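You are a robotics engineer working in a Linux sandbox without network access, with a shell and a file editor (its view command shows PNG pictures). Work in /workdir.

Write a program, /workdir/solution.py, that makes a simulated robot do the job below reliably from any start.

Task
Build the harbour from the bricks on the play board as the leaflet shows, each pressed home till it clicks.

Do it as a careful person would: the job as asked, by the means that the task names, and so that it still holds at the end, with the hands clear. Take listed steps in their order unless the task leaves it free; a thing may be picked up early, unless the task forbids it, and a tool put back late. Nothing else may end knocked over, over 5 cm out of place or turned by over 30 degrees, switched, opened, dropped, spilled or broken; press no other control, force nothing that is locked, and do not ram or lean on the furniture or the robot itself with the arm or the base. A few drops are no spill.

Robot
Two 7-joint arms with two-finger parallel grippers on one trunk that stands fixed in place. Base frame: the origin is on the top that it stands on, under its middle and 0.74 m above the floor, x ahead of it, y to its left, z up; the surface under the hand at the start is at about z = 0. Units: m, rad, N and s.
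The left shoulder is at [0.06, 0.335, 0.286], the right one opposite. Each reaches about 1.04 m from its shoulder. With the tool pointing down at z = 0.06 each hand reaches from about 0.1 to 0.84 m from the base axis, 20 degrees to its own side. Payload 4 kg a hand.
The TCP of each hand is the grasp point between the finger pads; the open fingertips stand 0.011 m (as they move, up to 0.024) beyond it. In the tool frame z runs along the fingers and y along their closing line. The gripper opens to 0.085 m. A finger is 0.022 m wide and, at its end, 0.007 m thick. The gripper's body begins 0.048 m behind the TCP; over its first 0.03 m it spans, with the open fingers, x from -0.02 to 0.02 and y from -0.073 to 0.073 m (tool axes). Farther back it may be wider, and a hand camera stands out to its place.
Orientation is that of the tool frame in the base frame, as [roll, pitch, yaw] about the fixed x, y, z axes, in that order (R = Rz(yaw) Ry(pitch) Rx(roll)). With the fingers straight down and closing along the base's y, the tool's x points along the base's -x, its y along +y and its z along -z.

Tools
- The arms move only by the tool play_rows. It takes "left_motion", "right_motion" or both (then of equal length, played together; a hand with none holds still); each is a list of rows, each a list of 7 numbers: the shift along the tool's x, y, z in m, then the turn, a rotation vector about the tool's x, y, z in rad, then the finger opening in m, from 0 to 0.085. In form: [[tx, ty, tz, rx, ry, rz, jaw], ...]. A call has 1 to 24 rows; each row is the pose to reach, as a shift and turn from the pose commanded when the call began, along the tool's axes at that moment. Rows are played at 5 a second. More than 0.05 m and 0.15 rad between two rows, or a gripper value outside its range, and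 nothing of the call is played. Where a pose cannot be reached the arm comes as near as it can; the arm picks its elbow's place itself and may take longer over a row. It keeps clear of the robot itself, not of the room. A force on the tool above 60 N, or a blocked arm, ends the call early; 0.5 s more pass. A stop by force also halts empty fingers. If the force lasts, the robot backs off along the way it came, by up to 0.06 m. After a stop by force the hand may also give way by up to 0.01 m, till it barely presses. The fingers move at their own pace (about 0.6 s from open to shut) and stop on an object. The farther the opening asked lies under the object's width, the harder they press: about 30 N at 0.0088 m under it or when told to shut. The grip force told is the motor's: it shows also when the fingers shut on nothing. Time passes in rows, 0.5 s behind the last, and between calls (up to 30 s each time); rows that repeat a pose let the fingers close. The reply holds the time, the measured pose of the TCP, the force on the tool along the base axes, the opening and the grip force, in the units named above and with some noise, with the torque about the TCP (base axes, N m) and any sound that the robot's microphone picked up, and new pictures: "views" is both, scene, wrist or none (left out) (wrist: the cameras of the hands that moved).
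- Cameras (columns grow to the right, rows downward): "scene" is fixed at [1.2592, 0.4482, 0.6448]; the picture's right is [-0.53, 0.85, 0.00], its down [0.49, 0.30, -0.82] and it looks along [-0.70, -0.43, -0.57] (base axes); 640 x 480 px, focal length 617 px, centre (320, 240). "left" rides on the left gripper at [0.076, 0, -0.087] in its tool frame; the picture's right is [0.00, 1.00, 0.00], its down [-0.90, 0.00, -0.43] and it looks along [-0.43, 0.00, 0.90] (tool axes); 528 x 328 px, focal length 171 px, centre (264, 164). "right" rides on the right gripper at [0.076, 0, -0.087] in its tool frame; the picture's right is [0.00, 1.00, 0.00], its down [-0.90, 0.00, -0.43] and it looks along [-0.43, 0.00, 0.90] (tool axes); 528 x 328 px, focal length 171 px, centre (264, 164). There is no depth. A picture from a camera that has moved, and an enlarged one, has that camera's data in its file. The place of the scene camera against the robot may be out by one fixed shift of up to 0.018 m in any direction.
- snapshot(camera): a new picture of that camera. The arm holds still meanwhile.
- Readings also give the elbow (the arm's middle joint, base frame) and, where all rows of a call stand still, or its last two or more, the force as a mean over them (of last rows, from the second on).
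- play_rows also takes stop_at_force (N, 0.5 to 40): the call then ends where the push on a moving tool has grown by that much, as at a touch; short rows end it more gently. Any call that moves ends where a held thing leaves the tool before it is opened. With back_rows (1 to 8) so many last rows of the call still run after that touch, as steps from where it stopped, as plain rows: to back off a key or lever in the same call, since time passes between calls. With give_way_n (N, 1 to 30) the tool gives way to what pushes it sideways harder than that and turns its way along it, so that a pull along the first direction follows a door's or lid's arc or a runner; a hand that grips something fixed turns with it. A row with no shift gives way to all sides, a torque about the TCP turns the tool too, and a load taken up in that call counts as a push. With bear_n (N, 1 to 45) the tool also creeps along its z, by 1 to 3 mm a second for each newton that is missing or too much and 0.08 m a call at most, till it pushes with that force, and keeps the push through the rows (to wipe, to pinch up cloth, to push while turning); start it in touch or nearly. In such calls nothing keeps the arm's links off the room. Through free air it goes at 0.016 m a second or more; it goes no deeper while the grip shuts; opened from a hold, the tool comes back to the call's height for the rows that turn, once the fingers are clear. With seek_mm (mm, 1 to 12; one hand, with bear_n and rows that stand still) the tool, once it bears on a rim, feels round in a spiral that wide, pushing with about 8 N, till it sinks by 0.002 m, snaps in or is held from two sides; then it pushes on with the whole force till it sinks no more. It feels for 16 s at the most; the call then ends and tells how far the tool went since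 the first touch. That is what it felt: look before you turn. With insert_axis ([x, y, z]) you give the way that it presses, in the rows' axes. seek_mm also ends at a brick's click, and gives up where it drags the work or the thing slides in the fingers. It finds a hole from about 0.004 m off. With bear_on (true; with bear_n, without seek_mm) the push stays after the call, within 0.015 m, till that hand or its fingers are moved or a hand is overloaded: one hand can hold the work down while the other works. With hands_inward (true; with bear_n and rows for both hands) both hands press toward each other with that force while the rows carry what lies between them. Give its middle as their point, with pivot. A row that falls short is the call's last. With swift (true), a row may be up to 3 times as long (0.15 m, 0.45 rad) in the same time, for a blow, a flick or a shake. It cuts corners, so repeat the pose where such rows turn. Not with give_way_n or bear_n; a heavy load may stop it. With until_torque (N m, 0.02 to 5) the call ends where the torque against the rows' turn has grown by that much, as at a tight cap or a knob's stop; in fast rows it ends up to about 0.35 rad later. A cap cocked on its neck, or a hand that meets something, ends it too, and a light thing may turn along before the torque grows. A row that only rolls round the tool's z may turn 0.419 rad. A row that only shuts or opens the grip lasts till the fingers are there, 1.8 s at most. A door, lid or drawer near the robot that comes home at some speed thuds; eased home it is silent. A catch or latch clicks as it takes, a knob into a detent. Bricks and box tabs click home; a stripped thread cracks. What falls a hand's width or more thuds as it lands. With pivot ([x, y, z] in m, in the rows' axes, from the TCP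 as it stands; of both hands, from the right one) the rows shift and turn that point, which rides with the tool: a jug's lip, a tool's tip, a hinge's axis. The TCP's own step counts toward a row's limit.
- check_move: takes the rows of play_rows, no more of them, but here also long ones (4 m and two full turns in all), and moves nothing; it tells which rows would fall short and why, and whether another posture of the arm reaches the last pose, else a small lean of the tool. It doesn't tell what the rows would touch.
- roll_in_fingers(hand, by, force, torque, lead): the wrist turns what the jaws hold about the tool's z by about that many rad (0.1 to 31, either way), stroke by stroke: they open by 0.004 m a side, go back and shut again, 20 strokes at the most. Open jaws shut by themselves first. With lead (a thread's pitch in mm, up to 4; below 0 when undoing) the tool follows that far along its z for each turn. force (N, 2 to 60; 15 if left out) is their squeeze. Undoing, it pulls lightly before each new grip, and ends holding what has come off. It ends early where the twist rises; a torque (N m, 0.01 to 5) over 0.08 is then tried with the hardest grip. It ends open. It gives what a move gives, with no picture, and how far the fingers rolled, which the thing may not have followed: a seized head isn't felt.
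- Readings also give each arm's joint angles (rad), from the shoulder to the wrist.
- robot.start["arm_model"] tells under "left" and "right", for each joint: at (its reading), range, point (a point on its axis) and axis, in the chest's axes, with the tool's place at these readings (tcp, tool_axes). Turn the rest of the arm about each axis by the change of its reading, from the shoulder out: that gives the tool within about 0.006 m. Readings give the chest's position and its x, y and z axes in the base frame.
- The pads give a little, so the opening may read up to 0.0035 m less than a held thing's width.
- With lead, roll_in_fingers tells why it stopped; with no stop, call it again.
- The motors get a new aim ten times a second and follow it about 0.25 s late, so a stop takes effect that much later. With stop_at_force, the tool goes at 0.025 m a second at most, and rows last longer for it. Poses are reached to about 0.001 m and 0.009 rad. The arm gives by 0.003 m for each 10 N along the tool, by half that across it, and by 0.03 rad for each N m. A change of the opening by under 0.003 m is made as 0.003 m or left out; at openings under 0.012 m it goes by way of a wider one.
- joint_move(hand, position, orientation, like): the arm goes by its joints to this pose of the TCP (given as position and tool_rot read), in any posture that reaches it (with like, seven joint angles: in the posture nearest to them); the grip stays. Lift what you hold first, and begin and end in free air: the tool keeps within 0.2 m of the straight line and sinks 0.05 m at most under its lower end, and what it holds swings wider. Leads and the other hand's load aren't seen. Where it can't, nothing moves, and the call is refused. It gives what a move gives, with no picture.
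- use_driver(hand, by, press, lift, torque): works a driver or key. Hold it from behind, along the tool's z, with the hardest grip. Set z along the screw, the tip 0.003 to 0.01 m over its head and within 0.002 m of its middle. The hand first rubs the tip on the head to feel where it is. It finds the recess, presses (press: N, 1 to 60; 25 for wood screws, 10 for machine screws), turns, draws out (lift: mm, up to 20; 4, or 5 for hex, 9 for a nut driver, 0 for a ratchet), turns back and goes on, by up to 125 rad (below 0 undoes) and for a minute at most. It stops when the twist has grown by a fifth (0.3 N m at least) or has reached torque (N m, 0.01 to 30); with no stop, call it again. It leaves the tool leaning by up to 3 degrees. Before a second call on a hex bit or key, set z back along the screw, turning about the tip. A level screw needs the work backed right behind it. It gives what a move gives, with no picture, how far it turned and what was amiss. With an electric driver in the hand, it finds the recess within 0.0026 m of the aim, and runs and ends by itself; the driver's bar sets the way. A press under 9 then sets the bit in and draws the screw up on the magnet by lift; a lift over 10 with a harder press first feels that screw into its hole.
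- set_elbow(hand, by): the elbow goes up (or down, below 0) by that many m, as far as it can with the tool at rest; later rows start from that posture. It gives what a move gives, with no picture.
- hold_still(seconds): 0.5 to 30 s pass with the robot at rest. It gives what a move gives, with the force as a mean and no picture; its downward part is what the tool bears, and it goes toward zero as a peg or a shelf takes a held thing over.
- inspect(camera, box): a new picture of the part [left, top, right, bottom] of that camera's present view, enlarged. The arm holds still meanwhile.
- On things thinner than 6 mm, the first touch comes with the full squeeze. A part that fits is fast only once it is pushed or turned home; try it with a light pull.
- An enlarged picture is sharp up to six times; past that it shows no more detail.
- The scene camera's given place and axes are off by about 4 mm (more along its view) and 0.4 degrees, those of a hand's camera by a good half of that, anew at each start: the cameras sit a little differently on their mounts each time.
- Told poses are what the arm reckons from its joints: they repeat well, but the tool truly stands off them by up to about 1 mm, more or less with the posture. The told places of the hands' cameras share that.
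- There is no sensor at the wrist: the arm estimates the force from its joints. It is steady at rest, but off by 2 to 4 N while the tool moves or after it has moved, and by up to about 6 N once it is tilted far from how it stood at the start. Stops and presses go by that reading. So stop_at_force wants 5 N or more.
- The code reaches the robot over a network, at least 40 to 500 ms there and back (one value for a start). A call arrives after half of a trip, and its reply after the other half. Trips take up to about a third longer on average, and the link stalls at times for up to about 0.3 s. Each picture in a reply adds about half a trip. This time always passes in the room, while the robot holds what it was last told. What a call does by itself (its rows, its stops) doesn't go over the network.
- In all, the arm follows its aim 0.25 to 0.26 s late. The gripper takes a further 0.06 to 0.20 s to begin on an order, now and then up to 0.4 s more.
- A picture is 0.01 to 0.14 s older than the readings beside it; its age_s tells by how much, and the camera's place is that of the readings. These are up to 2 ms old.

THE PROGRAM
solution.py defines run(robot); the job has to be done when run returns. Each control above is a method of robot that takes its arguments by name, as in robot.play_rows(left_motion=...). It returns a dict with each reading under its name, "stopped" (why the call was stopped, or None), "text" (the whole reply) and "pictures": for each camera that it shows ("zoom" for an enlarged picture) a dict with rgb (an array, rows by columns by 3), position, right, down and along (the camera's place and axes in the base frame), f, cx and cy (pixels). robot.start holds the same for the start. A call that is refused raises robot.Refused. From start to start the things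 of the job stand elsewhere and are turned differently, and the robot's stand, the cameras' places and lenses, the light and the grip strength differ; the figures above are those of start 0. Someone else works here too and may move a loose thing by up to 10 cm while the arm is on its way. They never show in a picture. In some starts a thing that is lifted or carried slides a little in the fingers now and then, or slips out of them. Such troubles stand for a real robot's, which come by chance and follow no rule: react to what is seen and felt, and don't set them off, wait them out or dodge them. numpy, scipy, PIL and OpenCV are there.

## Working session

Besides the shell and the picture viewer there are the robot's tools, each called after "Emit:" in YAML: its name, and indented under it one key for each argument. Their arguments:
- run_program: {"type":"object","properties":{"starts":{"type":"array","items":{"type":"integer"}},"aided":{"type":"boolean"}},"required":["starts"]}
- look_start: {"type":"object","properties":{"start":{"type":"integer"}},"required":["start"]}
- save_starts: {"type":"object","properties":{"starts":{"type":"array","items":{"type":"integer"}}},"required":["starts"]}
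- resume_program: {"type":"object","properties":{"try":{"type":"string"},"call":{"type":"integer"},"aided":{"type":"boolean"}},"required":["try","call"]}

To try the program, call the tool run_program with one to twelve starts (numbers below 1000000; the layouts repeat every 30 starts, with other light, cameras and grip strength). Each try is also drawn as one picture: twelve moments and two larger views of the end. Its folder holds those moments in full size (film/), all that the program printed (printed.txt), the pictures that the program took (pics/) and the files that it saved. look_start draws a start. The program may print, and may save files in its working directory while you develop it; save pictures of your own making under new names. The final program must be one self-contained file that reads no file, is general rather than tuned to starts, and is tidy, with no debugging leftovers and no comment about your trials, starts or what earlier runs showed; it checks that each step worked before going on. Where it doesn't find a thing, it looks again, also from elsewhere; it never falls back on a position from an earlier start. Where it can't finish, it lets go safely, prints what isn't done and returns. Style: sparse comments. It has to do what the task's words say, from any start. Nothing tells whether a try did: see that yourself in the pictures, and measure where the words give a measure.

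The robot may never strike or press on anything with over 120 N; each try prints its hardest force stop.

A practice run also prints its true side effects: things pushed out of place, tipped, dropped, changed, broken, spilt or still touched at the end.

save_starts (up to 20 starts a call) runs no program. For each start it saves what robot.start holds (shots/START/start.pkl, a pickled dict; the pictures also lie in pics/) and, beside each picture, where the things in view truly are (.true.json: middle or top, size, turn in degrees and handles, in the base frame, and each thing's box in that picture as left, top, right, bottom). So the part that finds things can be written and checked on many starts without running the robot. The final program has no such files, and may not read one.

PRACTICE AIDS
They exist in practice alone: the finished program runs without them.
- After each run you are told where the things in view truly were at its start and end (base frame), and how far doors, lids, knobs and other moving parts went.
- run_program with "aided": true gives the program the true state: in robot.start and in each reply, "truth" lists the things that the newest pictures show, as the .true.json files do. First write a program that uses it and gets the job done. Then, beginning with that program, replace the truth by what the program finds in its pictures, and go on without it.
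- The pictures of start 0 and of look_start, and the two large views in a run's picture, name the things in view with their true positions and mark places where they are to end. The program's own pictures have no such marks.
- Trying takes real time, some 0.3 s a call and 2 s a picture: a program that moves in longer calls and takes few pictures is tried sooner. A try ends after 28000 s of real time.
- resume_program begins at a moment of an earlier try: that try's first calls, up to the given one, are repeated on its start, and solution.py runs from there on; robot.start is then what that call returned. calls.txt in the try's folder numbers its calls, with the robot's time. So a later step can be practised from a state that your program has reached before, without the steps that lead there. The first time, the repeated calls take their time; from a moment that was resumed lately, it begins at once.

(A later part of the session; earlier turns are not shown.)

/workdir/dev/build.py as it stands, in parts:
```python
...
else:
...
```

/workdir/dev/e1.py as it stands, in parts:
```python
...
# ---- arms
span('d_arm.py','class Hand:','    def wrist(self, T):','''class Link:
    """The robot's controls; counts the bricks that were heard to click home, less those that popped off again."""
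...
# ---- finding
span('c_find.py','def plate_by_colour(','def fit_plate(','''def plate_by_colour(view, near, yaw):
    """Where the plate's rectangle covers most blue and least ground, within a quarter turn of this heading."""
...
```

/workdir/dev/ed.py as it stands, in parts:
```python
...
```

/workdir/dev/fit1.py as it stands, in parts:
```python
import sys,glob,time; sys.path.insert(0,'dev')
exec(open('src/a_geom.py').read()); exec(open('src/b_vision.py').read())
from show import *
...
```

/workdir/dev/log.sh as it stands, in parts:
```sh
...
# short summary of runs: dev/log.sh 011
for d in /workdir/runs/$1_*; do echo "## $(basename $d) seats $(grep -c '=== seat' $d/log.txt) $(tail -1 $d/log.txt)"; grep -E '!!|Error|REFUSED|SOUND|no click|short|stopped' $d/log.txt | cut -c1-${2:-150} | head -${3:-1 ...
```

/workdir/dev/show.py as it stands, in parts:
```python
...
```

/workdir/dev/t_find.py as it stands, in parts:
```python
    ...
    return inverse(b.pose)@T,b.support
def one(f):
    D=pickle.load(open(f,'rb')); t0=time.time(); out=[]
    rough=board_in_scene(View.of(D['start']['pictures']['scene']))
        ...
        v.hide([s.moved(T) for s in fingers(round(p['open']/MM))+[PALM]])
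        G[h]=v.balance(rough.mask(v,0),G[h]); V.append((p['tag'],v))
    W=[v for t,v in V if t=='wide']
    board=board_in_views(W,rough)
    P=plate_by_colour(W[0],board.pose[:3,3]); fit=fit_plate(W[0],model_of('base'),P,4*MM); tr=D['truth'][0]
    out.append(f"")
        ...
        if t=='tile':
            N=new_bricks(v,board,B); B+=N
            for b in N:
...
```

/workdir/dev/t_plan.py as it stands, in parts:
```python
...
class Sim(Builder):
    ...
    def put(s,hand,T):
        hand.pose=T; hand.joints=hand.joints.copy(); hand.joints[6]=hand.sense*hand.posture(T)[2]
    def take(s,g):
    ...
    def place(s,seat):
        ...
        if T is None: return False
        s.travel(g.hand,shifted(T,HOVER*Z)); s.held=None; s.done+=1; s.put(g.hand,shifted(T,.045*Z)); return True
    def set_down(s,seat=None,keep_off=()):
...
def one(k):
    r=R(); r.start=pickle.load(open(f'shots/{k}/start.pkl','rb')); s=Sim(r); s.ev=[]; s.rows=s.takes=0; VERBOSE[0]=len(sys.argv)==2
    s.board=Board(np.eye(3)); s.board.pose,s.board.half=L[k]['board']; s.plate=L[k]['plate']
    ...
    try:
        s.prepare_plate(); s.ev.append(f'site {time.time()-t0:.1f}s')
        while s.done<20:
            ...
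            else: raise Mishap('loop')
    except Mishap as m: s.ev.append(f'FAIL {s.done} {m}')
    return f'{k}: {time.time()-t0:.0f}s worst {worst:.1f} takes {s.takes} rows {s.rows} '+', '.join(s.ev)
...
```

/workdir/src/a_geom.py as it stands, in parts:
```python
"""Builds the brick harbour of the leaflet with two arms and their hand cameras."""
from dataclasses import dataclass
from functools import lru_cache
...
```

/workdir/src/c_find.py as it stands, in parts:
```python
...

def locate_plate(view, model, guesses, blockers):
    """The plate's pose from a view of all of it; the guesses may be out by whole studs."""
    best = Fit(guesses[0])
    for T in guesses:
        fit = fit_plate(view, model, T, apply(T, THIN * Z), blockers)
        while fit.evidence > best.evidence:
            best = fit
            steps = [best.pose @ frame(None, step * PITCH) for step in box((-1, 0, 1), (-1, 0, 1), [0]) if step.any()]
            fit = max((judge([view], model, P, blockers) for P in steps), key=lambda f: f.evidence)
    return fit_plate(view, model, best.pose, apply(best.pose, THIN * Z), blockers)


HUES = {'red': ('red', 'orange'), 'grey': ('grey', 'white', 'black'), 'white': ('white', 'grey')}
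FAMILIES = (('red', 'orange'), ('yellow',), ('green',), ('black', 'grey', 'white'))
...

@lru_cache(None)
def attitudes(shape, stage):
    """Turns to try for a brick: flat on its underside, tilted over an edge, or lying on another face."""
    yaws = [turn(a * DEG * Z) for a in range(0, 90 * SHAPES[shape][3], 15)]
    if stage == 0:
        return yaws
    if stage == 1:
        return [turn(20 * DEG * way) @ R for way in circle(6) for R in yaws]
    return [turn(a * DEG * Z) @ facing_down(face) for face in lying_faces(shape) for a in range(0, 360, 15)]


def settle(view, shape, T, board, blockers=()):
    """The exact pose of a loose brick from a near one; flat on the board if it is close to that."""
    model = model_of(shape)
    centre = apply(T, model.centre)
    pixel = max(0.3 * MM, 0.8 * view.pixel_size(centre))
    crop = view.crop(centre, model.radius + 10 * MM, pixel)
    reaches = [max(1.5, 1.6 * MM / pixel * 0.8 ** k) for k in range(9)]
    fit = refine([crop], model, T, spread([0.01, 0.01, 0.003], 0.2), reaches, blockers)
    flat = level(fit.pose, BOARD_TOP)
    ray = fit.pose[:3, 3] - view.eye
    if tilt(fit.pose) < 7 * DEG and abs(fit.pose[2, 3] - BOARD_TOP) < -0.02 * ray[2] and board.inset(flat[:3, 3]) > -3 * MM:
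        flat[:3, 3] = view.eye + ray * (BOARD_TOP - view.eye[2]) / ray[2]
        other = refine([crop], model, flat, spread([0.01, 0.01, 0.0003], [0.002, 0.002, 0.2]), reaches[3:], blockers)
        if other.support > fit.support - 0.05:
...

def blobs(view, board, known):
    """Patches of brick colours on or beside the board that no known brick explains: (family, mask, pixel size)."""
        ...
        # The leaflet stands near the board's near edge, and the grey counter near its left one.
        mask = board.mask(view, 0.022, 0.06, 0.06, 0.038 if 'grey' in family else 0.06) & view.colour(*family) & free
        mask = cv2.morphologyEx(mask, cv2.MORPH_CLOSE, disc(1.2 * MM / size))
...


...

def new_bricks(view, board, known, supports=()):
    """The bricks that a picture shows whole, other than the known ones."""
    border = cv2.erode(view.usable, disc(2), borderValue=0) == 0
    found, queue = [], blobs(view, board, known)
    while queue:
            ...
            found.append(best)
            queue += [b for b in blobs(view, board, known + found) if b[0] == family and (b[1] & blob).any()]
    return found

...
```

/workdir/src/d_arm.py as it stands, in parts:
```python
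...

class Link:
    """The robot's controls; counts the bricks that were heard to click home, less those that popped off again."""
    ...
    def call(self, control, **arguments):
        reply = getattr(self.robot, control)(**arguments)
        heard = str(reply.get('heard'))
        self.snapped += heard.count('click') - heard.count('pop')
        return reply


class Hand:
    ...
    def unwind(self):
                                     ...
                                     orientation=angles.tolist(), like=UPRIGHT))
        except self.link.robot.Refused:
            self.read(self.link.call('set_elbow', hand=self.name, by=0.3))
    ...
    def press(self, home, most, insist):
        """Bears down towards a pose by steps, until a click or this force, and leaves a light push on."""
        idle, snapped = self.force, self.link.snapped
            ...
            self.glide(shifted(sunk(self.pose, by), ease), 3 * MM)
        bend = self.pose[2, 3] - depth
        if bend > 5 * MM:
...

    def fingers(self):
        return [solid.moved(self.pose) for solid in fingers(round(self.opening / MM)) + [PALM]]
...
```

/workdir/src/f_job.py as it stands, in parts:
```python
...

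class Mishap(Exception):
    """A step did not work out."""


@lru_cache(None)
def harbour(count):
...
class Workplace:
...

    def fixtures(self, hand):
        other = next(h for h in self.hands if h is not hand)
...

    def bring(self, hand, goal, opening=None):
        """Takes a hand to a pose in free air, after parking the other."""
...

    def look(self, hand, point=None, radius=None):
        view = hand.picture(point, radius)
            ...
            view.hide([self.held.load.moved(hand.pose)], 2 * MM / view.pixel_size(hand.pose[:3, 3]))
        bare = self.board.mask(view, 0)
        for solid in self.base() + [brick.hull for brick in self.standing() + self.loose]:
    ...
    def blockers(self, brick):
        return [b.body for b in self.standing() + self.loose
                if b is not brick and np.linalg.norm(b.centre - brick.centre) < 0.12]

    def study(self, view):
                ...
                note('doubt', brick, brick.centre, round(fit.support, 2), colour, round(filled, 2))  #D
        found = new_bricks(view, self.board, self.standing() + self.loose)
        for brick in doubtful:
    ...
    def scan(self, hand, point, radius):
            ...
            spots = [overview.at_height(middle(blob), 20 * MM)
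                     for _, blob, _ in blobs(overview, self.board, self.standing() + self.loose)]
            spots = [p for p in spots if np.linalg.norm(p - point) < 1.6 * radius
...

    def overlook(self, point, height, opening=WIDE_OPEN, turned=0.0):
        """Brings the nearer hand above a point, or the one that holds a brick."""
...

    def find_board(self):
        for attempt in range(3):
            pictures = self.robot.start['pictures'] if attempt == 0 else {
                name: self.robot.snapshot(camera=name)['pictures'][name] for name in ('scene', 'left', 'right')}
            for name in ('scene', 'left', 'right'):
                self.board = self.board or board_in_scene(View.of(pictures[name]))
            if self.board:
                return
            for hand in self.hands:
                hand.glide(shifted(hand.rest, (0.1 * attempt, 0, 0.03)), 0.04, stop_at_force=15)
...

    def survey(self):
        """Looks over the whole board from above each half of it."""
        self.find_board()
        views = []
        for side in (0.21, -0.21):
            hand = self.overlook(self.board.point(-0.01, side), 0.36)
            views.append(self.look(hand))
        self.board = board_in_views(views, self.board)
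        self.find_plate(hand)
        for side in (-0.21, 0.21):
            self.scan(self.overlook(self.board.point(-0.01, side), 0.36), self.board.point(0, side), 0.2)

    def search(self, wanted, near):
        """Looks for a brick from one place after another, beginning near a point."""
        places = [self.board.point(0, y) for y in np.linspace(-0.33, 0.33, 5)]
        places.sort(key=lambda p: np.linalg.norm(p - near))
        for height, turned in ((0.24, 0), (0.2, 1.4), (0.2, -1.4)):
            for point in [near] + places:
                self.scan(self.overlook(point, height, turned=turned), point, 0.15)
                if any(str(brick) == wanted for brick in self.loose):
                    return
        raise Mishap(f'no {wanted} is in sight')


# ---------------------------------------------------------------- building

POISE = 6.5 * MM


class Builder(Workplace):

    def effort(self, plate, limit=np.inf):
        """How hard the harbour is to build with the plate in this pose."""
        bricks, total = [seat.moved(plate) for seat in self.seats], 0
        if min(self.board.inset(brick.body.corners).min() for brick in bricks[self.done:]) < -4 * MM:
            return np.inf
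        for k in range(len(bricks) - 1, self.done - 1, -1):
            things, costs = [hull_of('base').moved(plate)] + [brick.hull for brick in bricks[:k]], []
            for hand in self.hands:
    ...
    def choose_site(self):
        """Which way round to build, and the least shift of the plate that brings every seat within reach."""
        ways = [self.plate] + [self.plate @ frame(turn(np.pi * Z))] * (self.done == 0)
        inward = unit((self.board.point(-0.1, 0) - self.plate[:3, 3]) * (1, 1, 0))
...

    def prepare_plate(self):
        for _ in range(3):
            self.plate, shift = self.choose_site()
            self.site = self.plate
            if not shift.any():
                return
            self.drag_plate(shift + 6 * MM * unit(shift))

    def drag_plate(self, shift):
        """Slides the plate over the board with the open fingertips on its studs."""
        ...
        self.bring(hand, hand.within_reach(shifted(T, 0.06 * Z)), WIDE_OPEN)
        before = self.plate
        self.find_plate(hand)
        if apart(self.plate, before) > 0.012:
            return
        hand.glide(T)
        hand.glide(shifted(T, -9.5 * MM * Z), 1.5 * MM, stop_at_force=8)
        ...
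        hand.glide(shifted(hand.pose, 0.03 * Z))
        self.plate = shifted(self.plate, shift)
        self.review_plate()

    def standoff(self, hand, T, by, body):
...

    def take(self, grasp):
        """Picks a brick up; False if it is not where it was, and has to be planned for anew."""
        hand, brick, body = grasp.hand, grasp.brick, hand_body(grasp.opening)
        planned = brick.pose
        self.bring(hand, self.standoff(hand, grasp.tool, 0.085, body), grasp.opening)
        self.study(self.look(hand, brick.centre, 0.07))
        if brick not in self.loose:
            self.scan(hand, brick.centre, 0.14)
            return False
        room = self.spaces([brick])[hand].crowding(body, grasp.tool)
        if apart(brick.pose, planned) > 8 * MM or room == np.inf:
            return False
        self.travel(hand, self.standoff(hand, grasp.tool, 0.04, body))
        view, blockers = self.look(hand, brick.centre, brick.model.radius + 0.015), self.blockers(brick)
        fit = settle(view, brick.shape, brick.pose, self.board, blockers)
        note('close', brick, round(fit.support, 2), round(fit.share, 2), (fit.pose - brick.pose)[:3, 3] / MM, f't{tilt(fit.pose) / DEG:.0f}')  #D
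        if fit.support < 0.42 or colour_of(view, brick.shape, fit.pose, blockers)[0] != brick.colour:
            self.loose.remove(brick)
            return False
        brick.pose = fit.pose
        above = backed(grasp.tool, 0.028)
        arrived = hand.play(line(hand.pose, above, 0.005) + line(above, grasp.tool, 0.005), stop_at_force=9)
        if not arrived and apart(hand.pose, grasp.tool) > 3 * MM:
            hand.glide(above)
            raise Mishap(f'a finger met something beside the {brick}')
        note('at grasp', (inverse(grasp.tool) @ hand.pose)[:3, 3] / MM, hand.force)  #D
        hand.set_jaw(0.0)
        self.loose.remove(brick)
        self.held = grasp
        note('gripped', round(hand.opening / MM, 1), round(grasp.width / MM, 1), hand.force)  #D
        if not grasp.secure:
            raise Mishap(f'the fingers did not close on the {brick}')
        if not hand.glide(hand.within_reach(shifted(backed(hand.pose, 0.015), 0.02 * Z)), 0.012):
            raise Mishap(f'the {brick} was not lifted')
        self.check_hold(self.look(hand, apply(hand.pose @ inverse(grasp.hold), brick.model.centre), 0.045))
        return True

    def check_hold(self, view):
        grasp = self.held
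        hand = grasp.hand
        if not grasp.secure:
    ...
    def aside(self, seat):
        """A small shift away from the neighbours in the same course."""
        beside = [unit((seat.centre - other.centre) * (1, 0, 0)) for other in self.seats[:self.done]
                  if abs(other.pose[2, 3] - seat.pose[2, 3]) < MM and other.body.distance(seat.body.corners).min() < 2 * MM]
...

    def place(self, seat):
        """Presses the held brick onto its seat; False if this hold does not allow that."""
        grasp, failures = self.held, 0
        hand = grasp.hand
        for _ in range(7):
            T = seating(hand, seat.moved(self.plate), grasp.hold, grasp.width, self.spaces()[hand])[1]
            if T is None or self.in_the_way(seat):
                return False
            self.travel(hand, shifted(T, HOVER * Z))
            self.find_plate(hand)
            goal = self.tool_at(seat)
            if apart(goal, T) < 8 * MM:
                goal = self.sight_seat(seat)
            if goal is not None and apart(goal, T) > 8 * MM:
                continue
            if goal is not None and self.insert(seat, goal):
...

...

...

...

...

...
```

```bash
cd /workdir; export OMP_NUM_THREADS=1; cat > dev/e2.py <<'EOF'
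from ed import *
span('c_find.py','def locate_plate(',"HUES = {",'''def locate_plate(view, model, guesses, blockers):
    """The plate's pose from a view of all of it; the guesses may be out by whole studs."""
    def climb(fit):
        steps = [fit.pose @ frame(None, step * PITCH) for step in box((-1, 0, 1), (-1, 0, 1), [0]) if step.any()]
        other = max((judge([view], model, T, blockers) for T in steps), key=lambda f: f.evidence)
        return climb(other) if other.evidence > fit.evidence and other.support > 0.3 else fit

    best = max((climb(fit_plate(view, model, T, apply(T, THIN * Z), blockers)) for T in guesses), key=lambda f: f.evidence)
    return fit_plate(view, model, best.pose, apply(best.pose, THIN * Z), blockers)


''')
sub('c_find.py','def blobs(view, board, known):','def blobs(view, board, known, afield=0.0):')
sub('c_find.py',"board.mask(view, 0.022, 0.06, 0.06, 0.038 if 'grey' in family else 0.06) & view.colour(*family) & free","board.mask(view, 0.022 + afield, 0.06, 0.06, 0.038 if 'grey' in family else 0.06) & free\n        mask &= view.colour(*family)")
sub('c_find.py','def new_bricks(view, board, known, supports=()):','def new_bricks(view, board, known, supports=(), afield=0.0):')
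sub('c_find.py','found, queue = [], blobs(view, board, known)','found, queue = [], blobs(view, board, known, afield)')
sub('c_find.py','blobs(view, board, known + found) if','blobs(view, board, known + found, afield) if')
sub('d_arm.py','class Link:','''class Mishap(Exception):
    """A step did not work out."""


class Link:''')
sub('d_arm.py',"        reply = getattr(self.robot, control)(**arguments)\n","""        try:
            reply = getattr(self.robot, control)(**arguments)
        except self.robot.Refused as refusal:
            raise Mishap(f'{control} was refused ({refusal})') from refusal
""")
sub('d_arm.py',"except self.link.robot.Refused:","except Mishap:")
sub('d_arm.py','''until a click or this force, and leaves a light push on."""''','''until a click or this force.

        After a click a light push stays on, so that the opening fingers do not prise the brick off.
        """''')
span('d_arm.py','        bend = self.pose[2, 3] - depth','    def fingers(self):','''        clicked = self.link.snapped > snapped
        self.glide(sunk(self.pose, min(0, depth - self.pose[2, 3] + 4 * MM * clicked)), 6 * MM)
        return clicked

''')
span('f_job.py','class Mishap','    def fixtures','''@lru_cache(None)
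def harbour(built):
    """The plate with these bricks on it."""
    return assembly([('base', np.eye(4))] + [(seat.shape, seat.pose) for seat in built])


class Workplace:
    """What is known of the board, the plate and the bricks, and how the hands get about among them."""

    def __init__(self, robot):
        self.link = Link(robot)
        self.hands = [Hand(self.link, name) for name in ('left', 'right')]
        self.board = self.plate = self.held = self.last_seen = None
        self.seats, self.built, self.loose, self.letdowns = seats(), [], [], []
        self.surveyed = self.plate_known = False
        self.afield = 0.0

    def standing(self):
        return [seat.moved(self.plate) for seat in self.built]

    def base(self):
        return [] if self.plate is None else [hull_of('base').moved(self.plate)]

''')
span('f_job.py','    def bring(','    def look(','''    def park(self, hand):
        if apart(hand.pose, hand.rest) > 0.02:
            self.travel(hand, hand.rest)
        if hand.wound_up:
            hand.unwind()

    def bring(self, hand, goal, opening=None):
        """Takes a hand to a pose in free air, after parking the other."""
        for other in self.hands:
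            if other is not hand or hand.wound_up and not self.held:
                self.park(other)
        self.travel(hand, goal, opening)

    def travel(self, hand, goal, opening=None):
        load = self.held.load if self.held and self.held.hand is hand else None
        hand.jaw = hand.jaw if opening is None else opening
        body, idle = hand_body(max(hand.opening, hand.jaw), load), hand.force
        for _ in range(2):
            arrived = hand.play(route(hand, goal, self.spaces()[hand], body, load is not None))
            if not arrived or np.linalg.norm(hand.force) > max(14, np.linalg.norm(idle)):
                self.plate_known &= load is not None and not self.held.secure
                raise Mishap(f'the {hand.name} hand was stopped on its way')
            if apart(hand.pose, goal) < 4 * MM:
                return
            note('short', hand.name, (hand.pose - goal)[:3, 3] / MM, round(apart(hand.pose, goal) / MM), hand.joints, np.array(hand.posture(goal)))  #D
        if apart(hand.pose, goal) > 12 * MM:
            raise Mishap(f'the {hand.name} hand fell short')

''')
sub('f_job.py','bare = self.board.mask(view, 0)','bare = self.board.mask(view)')
sub('f_job.py','''        return [b.body for b in self.standing() + self.loose
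                if b is not brick and np.linalg.norm(b.centre - brick.centre) < 0.12]''','''        return [b.body for b in self.standing() + self.loose if 5 * MM < np.linalg.norm(b.centre - brick.centre) < 0.12]''')
sub('f_job.py','''        found = new_bricks(view, self.board, self.standing() + self.loose)''','''        supports = self.base() + [brick.hull for brick in self.standing()]
        found = new_bricks(view, self.board, self.standing() + self.loose, supports, self.afield)''')
sub('f_job.py','''blobs(overview, self.board, self.standing() + self.loose)]''','''blobs(overview, self.board, self.standing() + self.loose, self.afield)]''')
span('f_job.py','    def overlook(','    def find_board(','''    def overlook(self, point, height, turned=0.0):
        """Brings the nearer hand above a point, or the one that holds a brick."""
        hand = self.held.hand if self.held else min(self.hands, key=lambda h: np.linalg.norm(h.shoulder - point))
        yaw = np.arctan2(*(point - hand.shoulder)[1::-1]) + turned
        goal = hand.within_reach(frame(pointing_down(yaw), (*point[:2], height)), 0.695)
        self.bring(hand, goal, None if self.held else WIDE_OPEN)
        return hand

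    def track_plate(self, view, point):
        """Corrects the plate's pose from a close picture; False if the picture does not bear it out."""
        blockers = [brick.body for brick in self.loose if np.linalg.norm(brick.centre - point) < 0.15]
        fit = fit_plate(view, harbour(tuple(self.built)), self.plate, np.array([*point[:2], BOARD_TOP + THIN]), blockers)
        note('plate', round(fit.support, 2), round(fit.length, 2), (inverse(self.plate) @ fit.pose)[:3, 3] / MM)  #D
        self.plate_known = fit.support > 0.48
        if self.plate_known:
            self.plate = fit.pose
        return self.plate_known

    def plate_in_place(self, hand):
        """Whether the hand's wide view shows the plate's edges where they were; its studs alone look alike."""
        wide = self.look(hand)
        wide.hide([brick.hull for brick in self.standing() + self.loose if wide.pixel_size(brick.centre) > 0], 3)
        mismatch = plate_mismatch(wide, self.plate)
        note('mismatch', round(mismatch * 1e4, 1)) if mismatch > 0.5e-4 else 0  #D
        self.plate_known = mismatch < 2.5e-4
        return self.plate_known

    def review_plate(self):
        """Looks at the plate from above, for its pose and for bricks that lie on it."""
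        for turned in (0, 1.2, -1.2):
            hand = self.overlook(self.plate[:3, 3], 0.24, turned)
            rough = plate_by_colour(self.look(hand), self.plate[:3, 3], heading(self.plate))
            if rough is None:
                continue
            blockers = [brick.body for brick in self.loose if np.linalg.norm(brick.centre - rough[:3, 3]) < 0.17]
            fit = locate_plate(self.look(hand, rough[:3, 3], 0.12), harbour(tuple(self.built)), (self.plate, rough), blockers)
            note('review', round(fit.support, 2), (inverse(self.plate) @ fit.pose)[:3, 3] / MM, (inverse(fit.pose) @ rough)[:3, 3] / MM)  #D
            if fit.support > 0.5:
                self.plate, self.plate_known = fit.pose, True
                self.scan(hand, self.plate[:3, 3], 0.12)
                return
            self.plate = self.plate if self.built else rough
        raise Mishap('the base plate is not clearly seen')

''')
sub('f_job.py','''            pictures = self.robot.start['pictures'] if attempt == 0 else {
                name: self.robot.snapshot(camera=name)['pictures'][name] for name in ('scene', 'left', 'right')}
            for name in ('scene', 'left', 'right'):
                self.board = self.board or board_in_scene(View.of(pictures[name]))
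            if self.board:
                return
''','''            for name in ('scene', 'left', 'right'):
                self.board = board_in_scene(View.of(self.link.call('snapshot', camera=name)['pictures'][name]))
                if self.board:
                    return
''')
span('f_job.py','    def survey(self):','# ---------------------------------------------------------------- building','''    def survey(self):
        """Looks over the whole board from above each half of it."""
        self.find_board()
        sides, centre = (0.21, -0.21), self.board.point(0, 0)
        views = [self.look(self.overlook(self.board.point(-0.01, side), 0.36)) for side in sides]
        self.board = board_in_views(views, self.board)
        plates = [T for T in (plate_by_colour(view, centre, 0) for view in views) if T is not None]
        if not plates:
            raise Mishap('the base plate is not in sight')
        self.plate, self.last_seen = plates[-1], centre
        for side in sides[::-1]:
            self.scan(self.overlook(self.board.point(-0.01, side), 0.36), self.board.point(0, side), 0.2)
        self.surveyed = True

    def candidates(self, seat):
        """The loose bricks for a seat, but for those that have twice been gone for in vain."""
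        return [brick for brick in self.loose if str(brick) == str(seat)
                and sum(np.linalg.norm(brick.centre - spot) < 0.02 for spot in self.letdowns) < 2]

    def search(self, seat):
        """Looks for a brick from one place after another, beginning where one was last seen."""
        places = [self.board.point(0, y) for y in np.linspace(-0.33, 0.33, 5)]
        places.sort(key=lambda p: np.linalg.norm(p - self.last_seen))
        for height, turned, afield in ((0.24, 0, 0), (0.2, 1.4, 0), (0.2, -1.4, 0.09), (0.36, 0, 0.2)):
            for point in [self.last_seen] + places:
                hand, self.afield = self.overlook(point, height, turned), afield
                self.scan(hand, point, 0.15 + afield)
                if self.candidates(seat):
                    return
        if not self.letdowns:
            raise Impasse(f'no {seat} is in sight')
        self.letdowns = []


''')
sub('f_job.py','@lru_cache(None)\ndef harbour','''class Impasse(Exception):
    """The job cannot be finished."""


@lru_cache(None)
def harbour''')
sub('f_job.py','class Builder(Workplace):\n','''class Builder(Workplace):

    def __init__(self, robot):
        super().__init__(robot)
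        self.site = None

    def to_do(self):
        return [seat for seat in self.seats if seat not in self.built]
''')
sub('f_job.py','''        bricks, total = [seat.moved(plate) for seat in self.seats], 0
        if min(self.board.inset(brick.body.corners).min() for brick in bricks[self.done:]) < -4 * MM:
            return np.inf
        for k in range(len(bricks) - 1, self.done - 1, -1):''','''        bricks, total = [seat.moved(plate) for seat in self.built + self.to_do()], 0
        if min(self.board.inset(brick.body.corners).min() for brick in bricks[len(self.built):]) < -4 * MM:
            return np.inf
        for k in reversed(range(len(self.built), len(bricks))):''')
sub('f_job.py',"* (self.done == 0)","* (not self.built)")
span('f_job.py','    def prepare_plate(self):','    def drag_plate','''    def prepare_plate(self):
        self.plate, shift = self.choose_site()
        if shift.any():
            self.drag_plate(shift + 6 * MM * unit(shift))
        else:
            self.site = self.plate

''')
sub('f_job.py','''        before = self.plate
        self.find_plate(hand)
        if apart(self.plate, before) > 0.012:
            return
''','''        if not self.plate_in_place(hand):
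            return
        self.plate_known = False
''')
sub('f_job.py','''        self.plate = shifted(self.plate, shift)
        self.review_plate()
''','''        self.plate = shifted(self.plate, shift)
''')
span('f_job.py','    def take(self, grasp):','    def check_hold','''    def take(self, grasp):
        """Picks a brick up; False if things are not as they were, and it has to be planned for anew."""
        hand, brick, body = grasp.hand, grasp.brick, hand_body(grasp.opening)
        planned, others, self.last_seen = brick.pose, set(self.loose), brick.centre
        self.bring(hand, self.standoff(hand, grasp.tool, 0.085, body), grasp.opening)
        self.study(self.look(hand, brick.centre, 0.07))
        if brick not in self.loose:
            self.letdowns.append(brick.centre)
            self.scan(hand, brick.centre, 0.14)
            return False
        room = self.spaces([brick])[hand].crowding(body, grasp.tool)
        if apart(brick.pose, planned) > 8 * MM or room == np.inf or grasp.cost > 5 and others - set(self.loose):
            return False
        self.travel(hand, self.standoff(hand, grasp.tool, 0.04, body))
        view, blockers = self.look(hand, brick.centre, brick.model.radius + 0.015), self.blockers(brick)
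        fit = settle(view, brick.shape, brick.pose, self.board, blockers)
        note('close', brick, round(fit.support, 2), round(fit.share, 2), (fit.pose - brick.pose)[:3, 3] / MM, f't{tilt(fit.pose) / DEG:.0f}')  #D
        self.letdowns.append(brick.centre)
        if fit.support < 0.45 or colour_of(view, brick.shape, fit.pose, blockers)[0] != brick.colour:
            self.loose.remove(brick)
            return False
        brick.pose = fit.pose
        above = backed(grasp.tool, 0.028)
        arrived = hand.play(line(hand.pose, above, 0.005) + line(above, grasp.tool, 0.005), stop_at_force=9)
        if not arrived and apart(hand.pose, grasp.tool) > 3 * MM:
            hand.glide(above)
            raise Mishap(f'a finger met something beside the {brick}')
        note('at grasp', (inverse(grasp.tool) @ hand.pose)[:3, 3] / MM, hand.force)  #D
        hand.set_jaw(0.0)
        self.loose.remove(brick)
        self.held = grasp
        note('gripped', round(hand.opening / MM, 1), round(grasp.width / MM, 1), hand.force)  #D
        if not grasp.secure:
            raise Mishap(f'the fingers did not close on the {brick}')
        if not hand.glide(hand.within_reach(shifted(backed(hand.pose, 0.015), 0.02 * Z)), 0.012):
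            raise Mishap(f'the {brick} was not lifted')
        self.check_hold(self.look(hand, apply(hand.pose @ inverse(grasp.hold), brick.model.centre), 0.045))
        self.letdowns.pop()
        return True

''')
sub('f_job.py','for other in self.seats[:self.done]','for other in self.built')
span('f_job.py','    def place(self, seat):','    def standing_proud','''    def place(self, seat):
        """One try to bring the held brick onto its seat; False if this hold does not allow that."""
        grasp = self.held
        hand = grasp.hand
        T = seating(hand, seat.moved(self.plate), grasp.hold, grasp.width, self.spaces()[hand])[1]
        if T is None or self.in_the_way(seat):
            return False
        self.travel(hand, shifted(T, HOVER * Z))
        goal = self.sight_seat(seat) if self.plate_in_place(hand) else None
        if goal is not None and apart(goal, T) < 8 * MM:
            self.insert(seat, goal)
        return True

    def insert(self, seat, goal):
        hand = self.held.hand
        above, low = (shifted(goal, self.aside(seat) + height * Z) for height in (HOVER - 6 * MM, 9 * MM))
        arrived = hand.play(line(hand.pose, above, 0.004) + line(above, low, 0.004) + [low], stop_at_force=9)
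        for attempt, nudge in enumerate(((0, 0), (0, 0), (0.7, 0), (-0.7, 0), (0, 0.7), (0, -0.7)) * arrived):
            goal = self.sight_seat(seat)
            if goal is None or apart(goal, hand.pose) > 14 * MM:
                break
            goal = shifted(goal, goal[:3, :2] @ nudge * MM)
            poised = shifted(goal, POISE * Z)
            for _ in range(3):
                hand.glide(poised)
                note('poised', (hand.pose - poised)[:3, 3] / MM, rotvec(inverse(poised) @ hand.pose) / DEG)  #D
                if np.linalg.norm((hand.pose - poised)[:2, 3]) < 0.6 * MM:
                    break
            if hand.press(goal, 38, attempt % 3 == 2) or self.started(seat, goal):
                self.let_go(7 * MM)
                hand.glide(hand.within_reach(shifted(hand.pose, 0.048 * Z)), 0.012)
                self.finish(hand, seat)
                return
            hand.glide(shifted(goal, 9 * MM * Z), 3 * MM)
        self.plate_known = False
        raise Mishap(f'the {seat} does not go onto its seat')

    def started(self, seat, goal):
        """Whether the held brick, though it has not clicked, sits on its studs and only needs a harder push."""
        hand = self.held.hand
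        goal = self.sight_seat(seat) if (hand.pose - goal)[2, 3] < 4.3 * MM else None
        note('no click', None if goal is None else (hand.pose - goal)[:3, 3] / MM)  #D
        if goal is None:
            return False
        off = (hand.pose - goal)[:3, 3]
        return off[2] < 2.5 * MM or off[2] < 4 * MM and np.linalg.norm(off[:2]) < 0.9 * MM

    def finish(self, hand, seat):
        """Makes sure that a brick which was let go is on its seat and home."""
        self.last_seen = apply(self.plate, seat.centre)
        for tamped in range(4):
            proud = self.standing_proud(hand, seat)
            if proud is None:
                hand = self.overlook(self.last_seen, seat.centre[2] + 0.16)
                proud = self.standing_proud(hand, seat)
            if proud is None:
                break
            if proud < 2.2 * MM and self.link.snapped > len(self.built) or proud < 1.2 * MM and tamped > 1:
                self.built.append(seat)
                return
            hand = self.tamp(seat)
        self.plate_known = False
        raise Mishap(f'the {seat} is not home on its seat')

    def make_fast(self):
        """After a brick was heard to pop loose, presses the topmost ones home again."""
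        for seat in self.built[::-1]:
            covered = any(other.body.distance(seat.model.moved(seat.pose).studs + 2 * MM * Z).min() < 0 for other in self.built)
            if self.link.snapped < len(self.built) and not covered:
                self.last_seen = apply(self.plate, seat.centre)
                if self.standing_proud(self.overlook(self.last_seen, seat.centre[2] + 0.16), seat) is not None:
                    self.tamp(seat)
                elif self.plate_known:
                    self.built.remove(seat)
                else:
                    return
        self.link.snapped = len(self.built)

''')
span('f_job.py','    def tamp(self, hand, seat):','    def in_the_way','''    def tamp(self, seat):
        """Presses on a brick's studs with the shut fingertips; gives the hand that did it."""
        brick, opening, spaces = seat.moved(self.plate), 9 * MM, self.spaces()
        top = apply(brick.pose, brick.model.studs.mean(0) + (STUD_HEIGHT + fingertip(opening)) * Z)
        ways = [(hand, frame(pointing_down(heading(brick.pose) + k * np.pi / 2), top))
                for hand in self.hands for k in ((0, 2) if seat.shape == 'slope' else range(4))]
        costs = [hand.strain(T) + spaces[hand].crowding(hand_body(opening), shifted(T, 8 * MM * Z))
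                 + abs(hand.spin_to(T)) / 3 + 5 * np.linalg.norm((hand.pose - T)[:3, 3]) for hand, T in ways]
        if min(costs) == np.inf:
            raise Mishap(f'the {seat} is out of reach')
        hand, T = ways[np.argmin(costs)]
        self.bring(hand, hand.within_reach(shifted(T, 0.03 * Z)), opening)
        hand.glide(shifted(T, 8 * MM * Z), 4 * MM, stop_at_force=9)
        note('tamp', seat)  #D
        hand.press(T, 52, True)
        hand.glide(shifted(hand.pose, 0.02 * Z), 0.01)
        hand.jaw = 0.045
        hand.glide(hand.within_reach(shifted(hand.pose, 0.02 * Z)), 0.01)
        return hand

''')
span('f_job.py','    def advance(self, seat):',None,'''    def fetch(self, seat):
        """Takes up a brick for the seat, or does what has to be done first."""
        target, bricks = seat.moved(self.plate), self.candidates(seat)
        for brick in bricks:
            if np.linalg.norm(brick.centre - target.centre) < 5 * MM and tilt(brick.pose) < 8 * DEG and abs(
                    wrap(4 / SHAPES[seat.shape][3] * (heading(brick.pose) - heading(target.pose)))) < 12 * DEG:
                self.loose.remove(brick)
                self.letdowns.append(brick.centre)
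                return self.finish(self.overlook(target.centre, target.centre[2] + 0.16), seat)
        if not bricks:
            return self.search(seat)
        bricks = [brick for brick in self.in_the_way(seat) if brick in bricks] or bricks
        for brick in self.in_the_way(seat):
            if brick not in bricks and self.clear_away(brick, [target.hull]):
                return None
        best, limit = None, np.inf
        for brick in sorted(bricks, key=lambda b: -b.support):
            doubt = 40 * max(0, 0.62 - brick.support)
            grasp = plan_grasp(brick, target, self.spaces([brick]), limit - doubt)
            if grasp:
                best, limit = grasp, grasp.cost + doubt
        if best:
            note('plan', best.hand.name, best.brick, best.brick.centre, f'cost {best.cost:.1f} lean {lean(best.tool) / DEG:.0f} hold {lean(best.hold) / DEG:.0f}', best.hold[:3, 3] / MM)  #D
            return self.take(best)
        brick = max(bricks, key=lambda b: b.support)
        others = sorted(self.loose, key=lambda b: np.linalg.norm(b.centre - brick.centre))[1:4]
        if not any(self.clear_away(other, [brick.hull]) for other in others if np.linalg.norm(other.centre - brick.centre) < 0.08):
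            self.loose.remove(brick)
            self.letdowns.append(brick.centre)
            self.last_seen = brick.centre
            raise Mishap(f'the {brick} cannot be gripped')

    def advance(self):
        """Does the next thing that the job needs."""
        if not self.surveyed:
            self.survey()
        elif not self.plate_known:
            self.review_plate()
        elif self.held:
            seat = self.to_do()[0]
            if str(self.held.brick) != str(seat):
                self.set_down()
            elif not self.place(seat):
                self.set_down(seat.moved(self.plate))
        elif self.link.snapped < len(self.built):
            self.make_fast()
        elif self.site is None or apart(self.plate, self.site) > 0.015:
            self.prepare_plate()
        else:
            self.fetch(self.to_do()[0])

    def recover(self):
        """Lifts the hands, and notes a brick that has been lost."""
        if self.held:
            hand = self.held.hand
            hand.set_jaw(0.0)
            if not self.held.secure:
                self.last_seen = hand.pose[:3, 3]
                self.let_go(0.045 if hand.opening < 0.01 else 12 * MM)
        for hand in self.hands:
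            if hand.pose[2, 3] < 0.2:
                hand.glide(hand.within_reach(shifted(hand.pose, 0.05 * Z)), 0.012)
            if abs(hand.joints[2]) > 1.4 and not self.held:
                hand.glide(hand.within_reach(shifted(hand.pose, (0.34 - hand.pose[2, 3]) * Z)))
                hand.unwind()

    def build(self):
        for hand in self.hands:
            if not hand.calibrate():
                hand.glide(shifted(hand.pose, 0.04 * Z))
                hand.calibrate()
        tries = most = 0
        while self.to_do() or self.link.snapped < len(self.built):
            tries += 1
            if tries > 45:
                raise Impasse('too many tries have failed')
            try:
                self.advance()
            except Mishap as mishap:
                print(f'{mishap}; trying again')
                self.recover()
            if len(self.built) > most:
                tries, most, self.letdowns, self.afield = 0, len(self.built), [], 0.0
                self.link.snapped = min(self.link.snapped, most)
                note('=== built', most, self.built[-1], self.link.snapped)  #D

    def withdraw(self):
        """Puts down what is held and takes the hands clear."""
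        if self.held:
            with suppress(Mishap):
                self.set_down()
        for hand in self.hands if self.board else ():
            with suppress(Mishap):
                self.travel(hand, hand.rest, WIDE_OPEN)


def run(robot):
    builder = Builder(robot)
    try:
        builder.build()
    except (Impasse, Mishap) as trouble:
        print(f'Stopped: {trouble}.')
    builder.withdraw()
    missing = ', '.join(map(str, builder.to_do()))
    print(f'Not set: {missing}.' if missing else 'The harbour is built.')
''')
sub('a_geom.py','from dataclasses','from contextlib import suppress\nfrom dataclasses')
EOF
cd dev && python3 e2.py && cd .. && python3 - <<'EOF'
import re
s=open('/workdir/dev/t_plan.py').read()
s=s.replace("s.held=None; s.done+=1; s.put","s.held=None; s.built.append(seat); s.link.snapped+=1; s.put")
s=s.replace("r=R(); r.start","r=R(); r.start")
a=s.index("        s.prepare_plate(); s.ev"); b=s.index("    except Mishap as m")
s=s[:a]+'''        s.surveyed=s.plate_known=True
        while s.to_do():
            d=len(s.built)
            for _ in range(12):
                t1=time.time(); s.advance(); worst=max(worst,time.time()-t1)
                if len(s.built)>d: break
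            else: raise Mishap('loop')
'''+s[b:]
s=s.replace("FAIL {s.done}","FAIL {len(s.built)}").replace("hand.joints[6]=hand.sense","hand.joints[2]=0; hand.joints[6]=hand.sense")
open('/workdir/dev/t_plan.py','w').write(s)
s=open('/workdir/dev/t_find.py').read()
s=s.replace("rough.mask(v,0)","rough.mask(v)").replace("P=plate_by_colour(W[0],board.pose[:3,3]); fit=fit_plate(W[0],model_of('base'),P,4*MM); tr=D['truth'][0]","P=plate_by_colour(W[0],board.pose[:3,3],0); sup=[hull_of('base').moved(P)]").replace("new_bricks(v,board,B)","new_bricks(v,board,B,sup)")
s=s.replace("def one(f):","def one(f):\n    VERBOSE[0]=len(sys.argv)==2")
open('/workdir/dev/t_find.py','w').write(s)
EOF
sed -i "s/grep -c '=== seat'/grep -c '=== built'/" dev/log.sh; python3 dev/build.py; python3 dev/t_find.py 2>&1 | cut -c1-260
```

```text
2115 lines
007_start0/ 8s missing {('red', '2x4'): 1} extra {} minsup 0.68 err [ 0.7 -0.4 -0.6] [0.3 0.6 1. ]  rest 1 rest 0
007_start27 8s missing {} extra {} minsup 0.64 err [ 0.3 -0.9 -0.3] [0.7 1.2 0.5]  
   OFF green two-by-two sloped brick green slope [-1.8  0.7  6. ] yaw 111 tilt 89/90 s 0.71 rest 2 rest 0
007_start5/ 28s missing {('green', 'slope'): 1, ('black', 'round'): 1} extra {} minsup 0.62 err [-0.6  0.2 -0.3] [0.3 0.3 0.2]  rest 13 rest 4
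008_start1/ 7s missing {('grey', '2x4'): 1, ('orange', '2x6'): 1} extra {} minsup 0.68 err [-0.5 -1.  -0. ] [0.6 1.  1.5]  rest 2 rest 1
008_start11 7s missing {('red', '2x4'): 1, ('green', 'slope'): 1, ('orange', '2x6'): 1} extra {} minsup 0.69 err [ 0.  -0.7 -0.5] [0.3 0.7 0.8]  rest 2 rest 1
008_start12 7s missing {} extra {} minsup 0.66 err [ 1.   0.3 -0.3] [1.4 0.4 1.1]  rest 0 rest 0
008_start16 8s missing {('orange', '2x6'): 1} extra {} minsup 0.76 err [-1.1  1.5 -0.5] [0.4 0.5 0.6]  rest 2 rest 0
008_start2/ 8s missing {} extra {} minsup 0.69 err [-0.   1.6 -0.2] [1.4 0.8 0.2]  rest 1 rest 0
008_start20 6s missing {('grey', '2x4'): 2, ('orange', '2x6'): 1, ('black', 'round'): 1} extra {} minsup 0.79 err [ 1.9 -1.2 -0. ] [0.6 1.  1.3]  rest 2 rest 2
008_start24 8s missing {('white', 'round'): 1, ('orange', '2x6'): 1} extra {} minsup 0.70 err [ 1.2 -0.5 -0.3] [1.1 0.8 0.2]  
   OFF grey two-by-four brick grey 2x4 [ 3.9  1.8 -3.7] yaw 0 tilt 6/0 s 0.81 rest 1 rest 2
008_start26 8s missing {} extra {} minsup 0.66 err [ 0.1 -0.6 -1. ] [0.9 0.5 1.2]  rest 0 rest 0
008_start3/ 10s missing {('grey', '2x4'): 1} extra {} minsup 0.60 err [-0.2 -1.4 -0.6] [0.6 0.5 0.9]  
   OFF red two-by-four brick red 2x4 [-1.6 -6.  -4.2] yaw -1 tilt 175/14 s 0.68 
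   OFF white round brick white round [-1.  -1.6  0.2] yaw -7 tilt 27/27 s 0.60 rest 1 rest 6
008_start4/ 7s missing {('grey', '2x4'): 1} extra {} minsup 0.51 err [ 1.3 -0.7 -0.6] [0.6 1.  0.6]  
   OFF green two-by-two sloped brick green slope [-14.2  -3.    1.1] yaw 179 tilt 21/20 s 0.51 rest 2 rest 1
008_start6/ 10s missing {} extra {} minsup 0.62 err [-1.4  1.5 -0.4] [0.4 0.7 0.3]  rest 3 rest 1
008_start8/ 12s missing {('orange', '2x6'): 1} extra {} minsup 0.63 err [ 0.4 -0.2  0.1] [0.3 0.5 1.2]  rest 1 rest 3
```

```bash
cd /workdir; export OMP_NUM_THREADS=1; cat > dev/q4.py <<'EOF'
from lib import *
from rec import *
import types
old=types.ModuleType('old'); sys.modules['old']=old
exec(open('runs/011_start0/solution.py').read(),old.__dict__); old.note=lambda *a:0; old.print=lambda *a:0
class B(old.Builder):
    def find_plate(s,hand,afresh=False):
        look=s.look; got=[]
        def spy(*a):
            v=look(*a); got.append(View(v.rgb,v.pose,v.f,v.centre,v.usable.copy())); return v
        s.look=spy; last=s.plate
        try: old.Builder.find_plate(s,hand,afresh)
        finally:
            del s.look
            if last is not None:
                w=got[0]; w.hide([b.moved(last).hull for b in s.seats[:s.done]]+[b.hull for b in s.loose if w.pixel_size(b.centre)>0],3)
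                R.append(f"{s.done}:{plate_mismatch(w,last)*1e4:.1f}/"+','.join(f'{plate_mismatch(w,last@frame(None,d*PITCH))*1e4:.0f}' for d in (X,-X,Y,-Y)))
for run,n in (('011_start0',440),('011_start12',379),('011_start26',441))[int(sys.argv[1])::2]:
    R=[]
    try: B(Fake(run,n)).build()
    except End as e: print(run,e,' '.join(R))
EOF
(python3 dev/q4.py 0 > /tmp/a.txt 2>&1 &) ; python3 dev/q4.py 1; python3 dev/t_plan.py 0 5 27 | cut -c1-400; sleep 20; cat /tmp/a.txt
```

```text
011_start12 end 0:0.0/4,7,24,28 1:0.0/12,15,18,27 2:0.0/10,12,7,14 3:0.0/4,7,16,20 4:0.0/11,9,14,21 5:0.0/9,11,4,5 6:0.0/4,7,15,20 7:0.0/9,11,5,6 8:0.0/9,9,14,22 8:0.0/9,7,14,22 8:0.0/9,4,3,20 8:0.0/8,7,13,22 9:0.0/11,7,10,20 10:0.0/2,9,13,18 10:0.0/5,9,12,20 10:0.0/9,4,3,19 10:0.0/5,9,12,21 11:0.0/2,16,17,19 12:0.0/9,4,11,2
0: 15s worst 5.1 takes 21 rows 611 grey 2x4:15, down
5: 23s worst 8.7 takes 25 rows 745 green slope:14, down, yellow 2x2:14, down, green round:12, down, white 2x2:14, down, tight[ 39. -19.  70.], white slope:15, down
27: 21s worst 10.5 takes 22 rows 733 drag 0.036, red 2x4:5, green slope:15, down, green slope:19, down
```

```bash
cd /workdir; sleep 15; cat /tmp/a.txt; sed -i 's/mismatch < 2.5e-4/mismatch < 1.2e-4/' src/f_job.py; python3 dev/build.py
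```

```text
2115 lines
```

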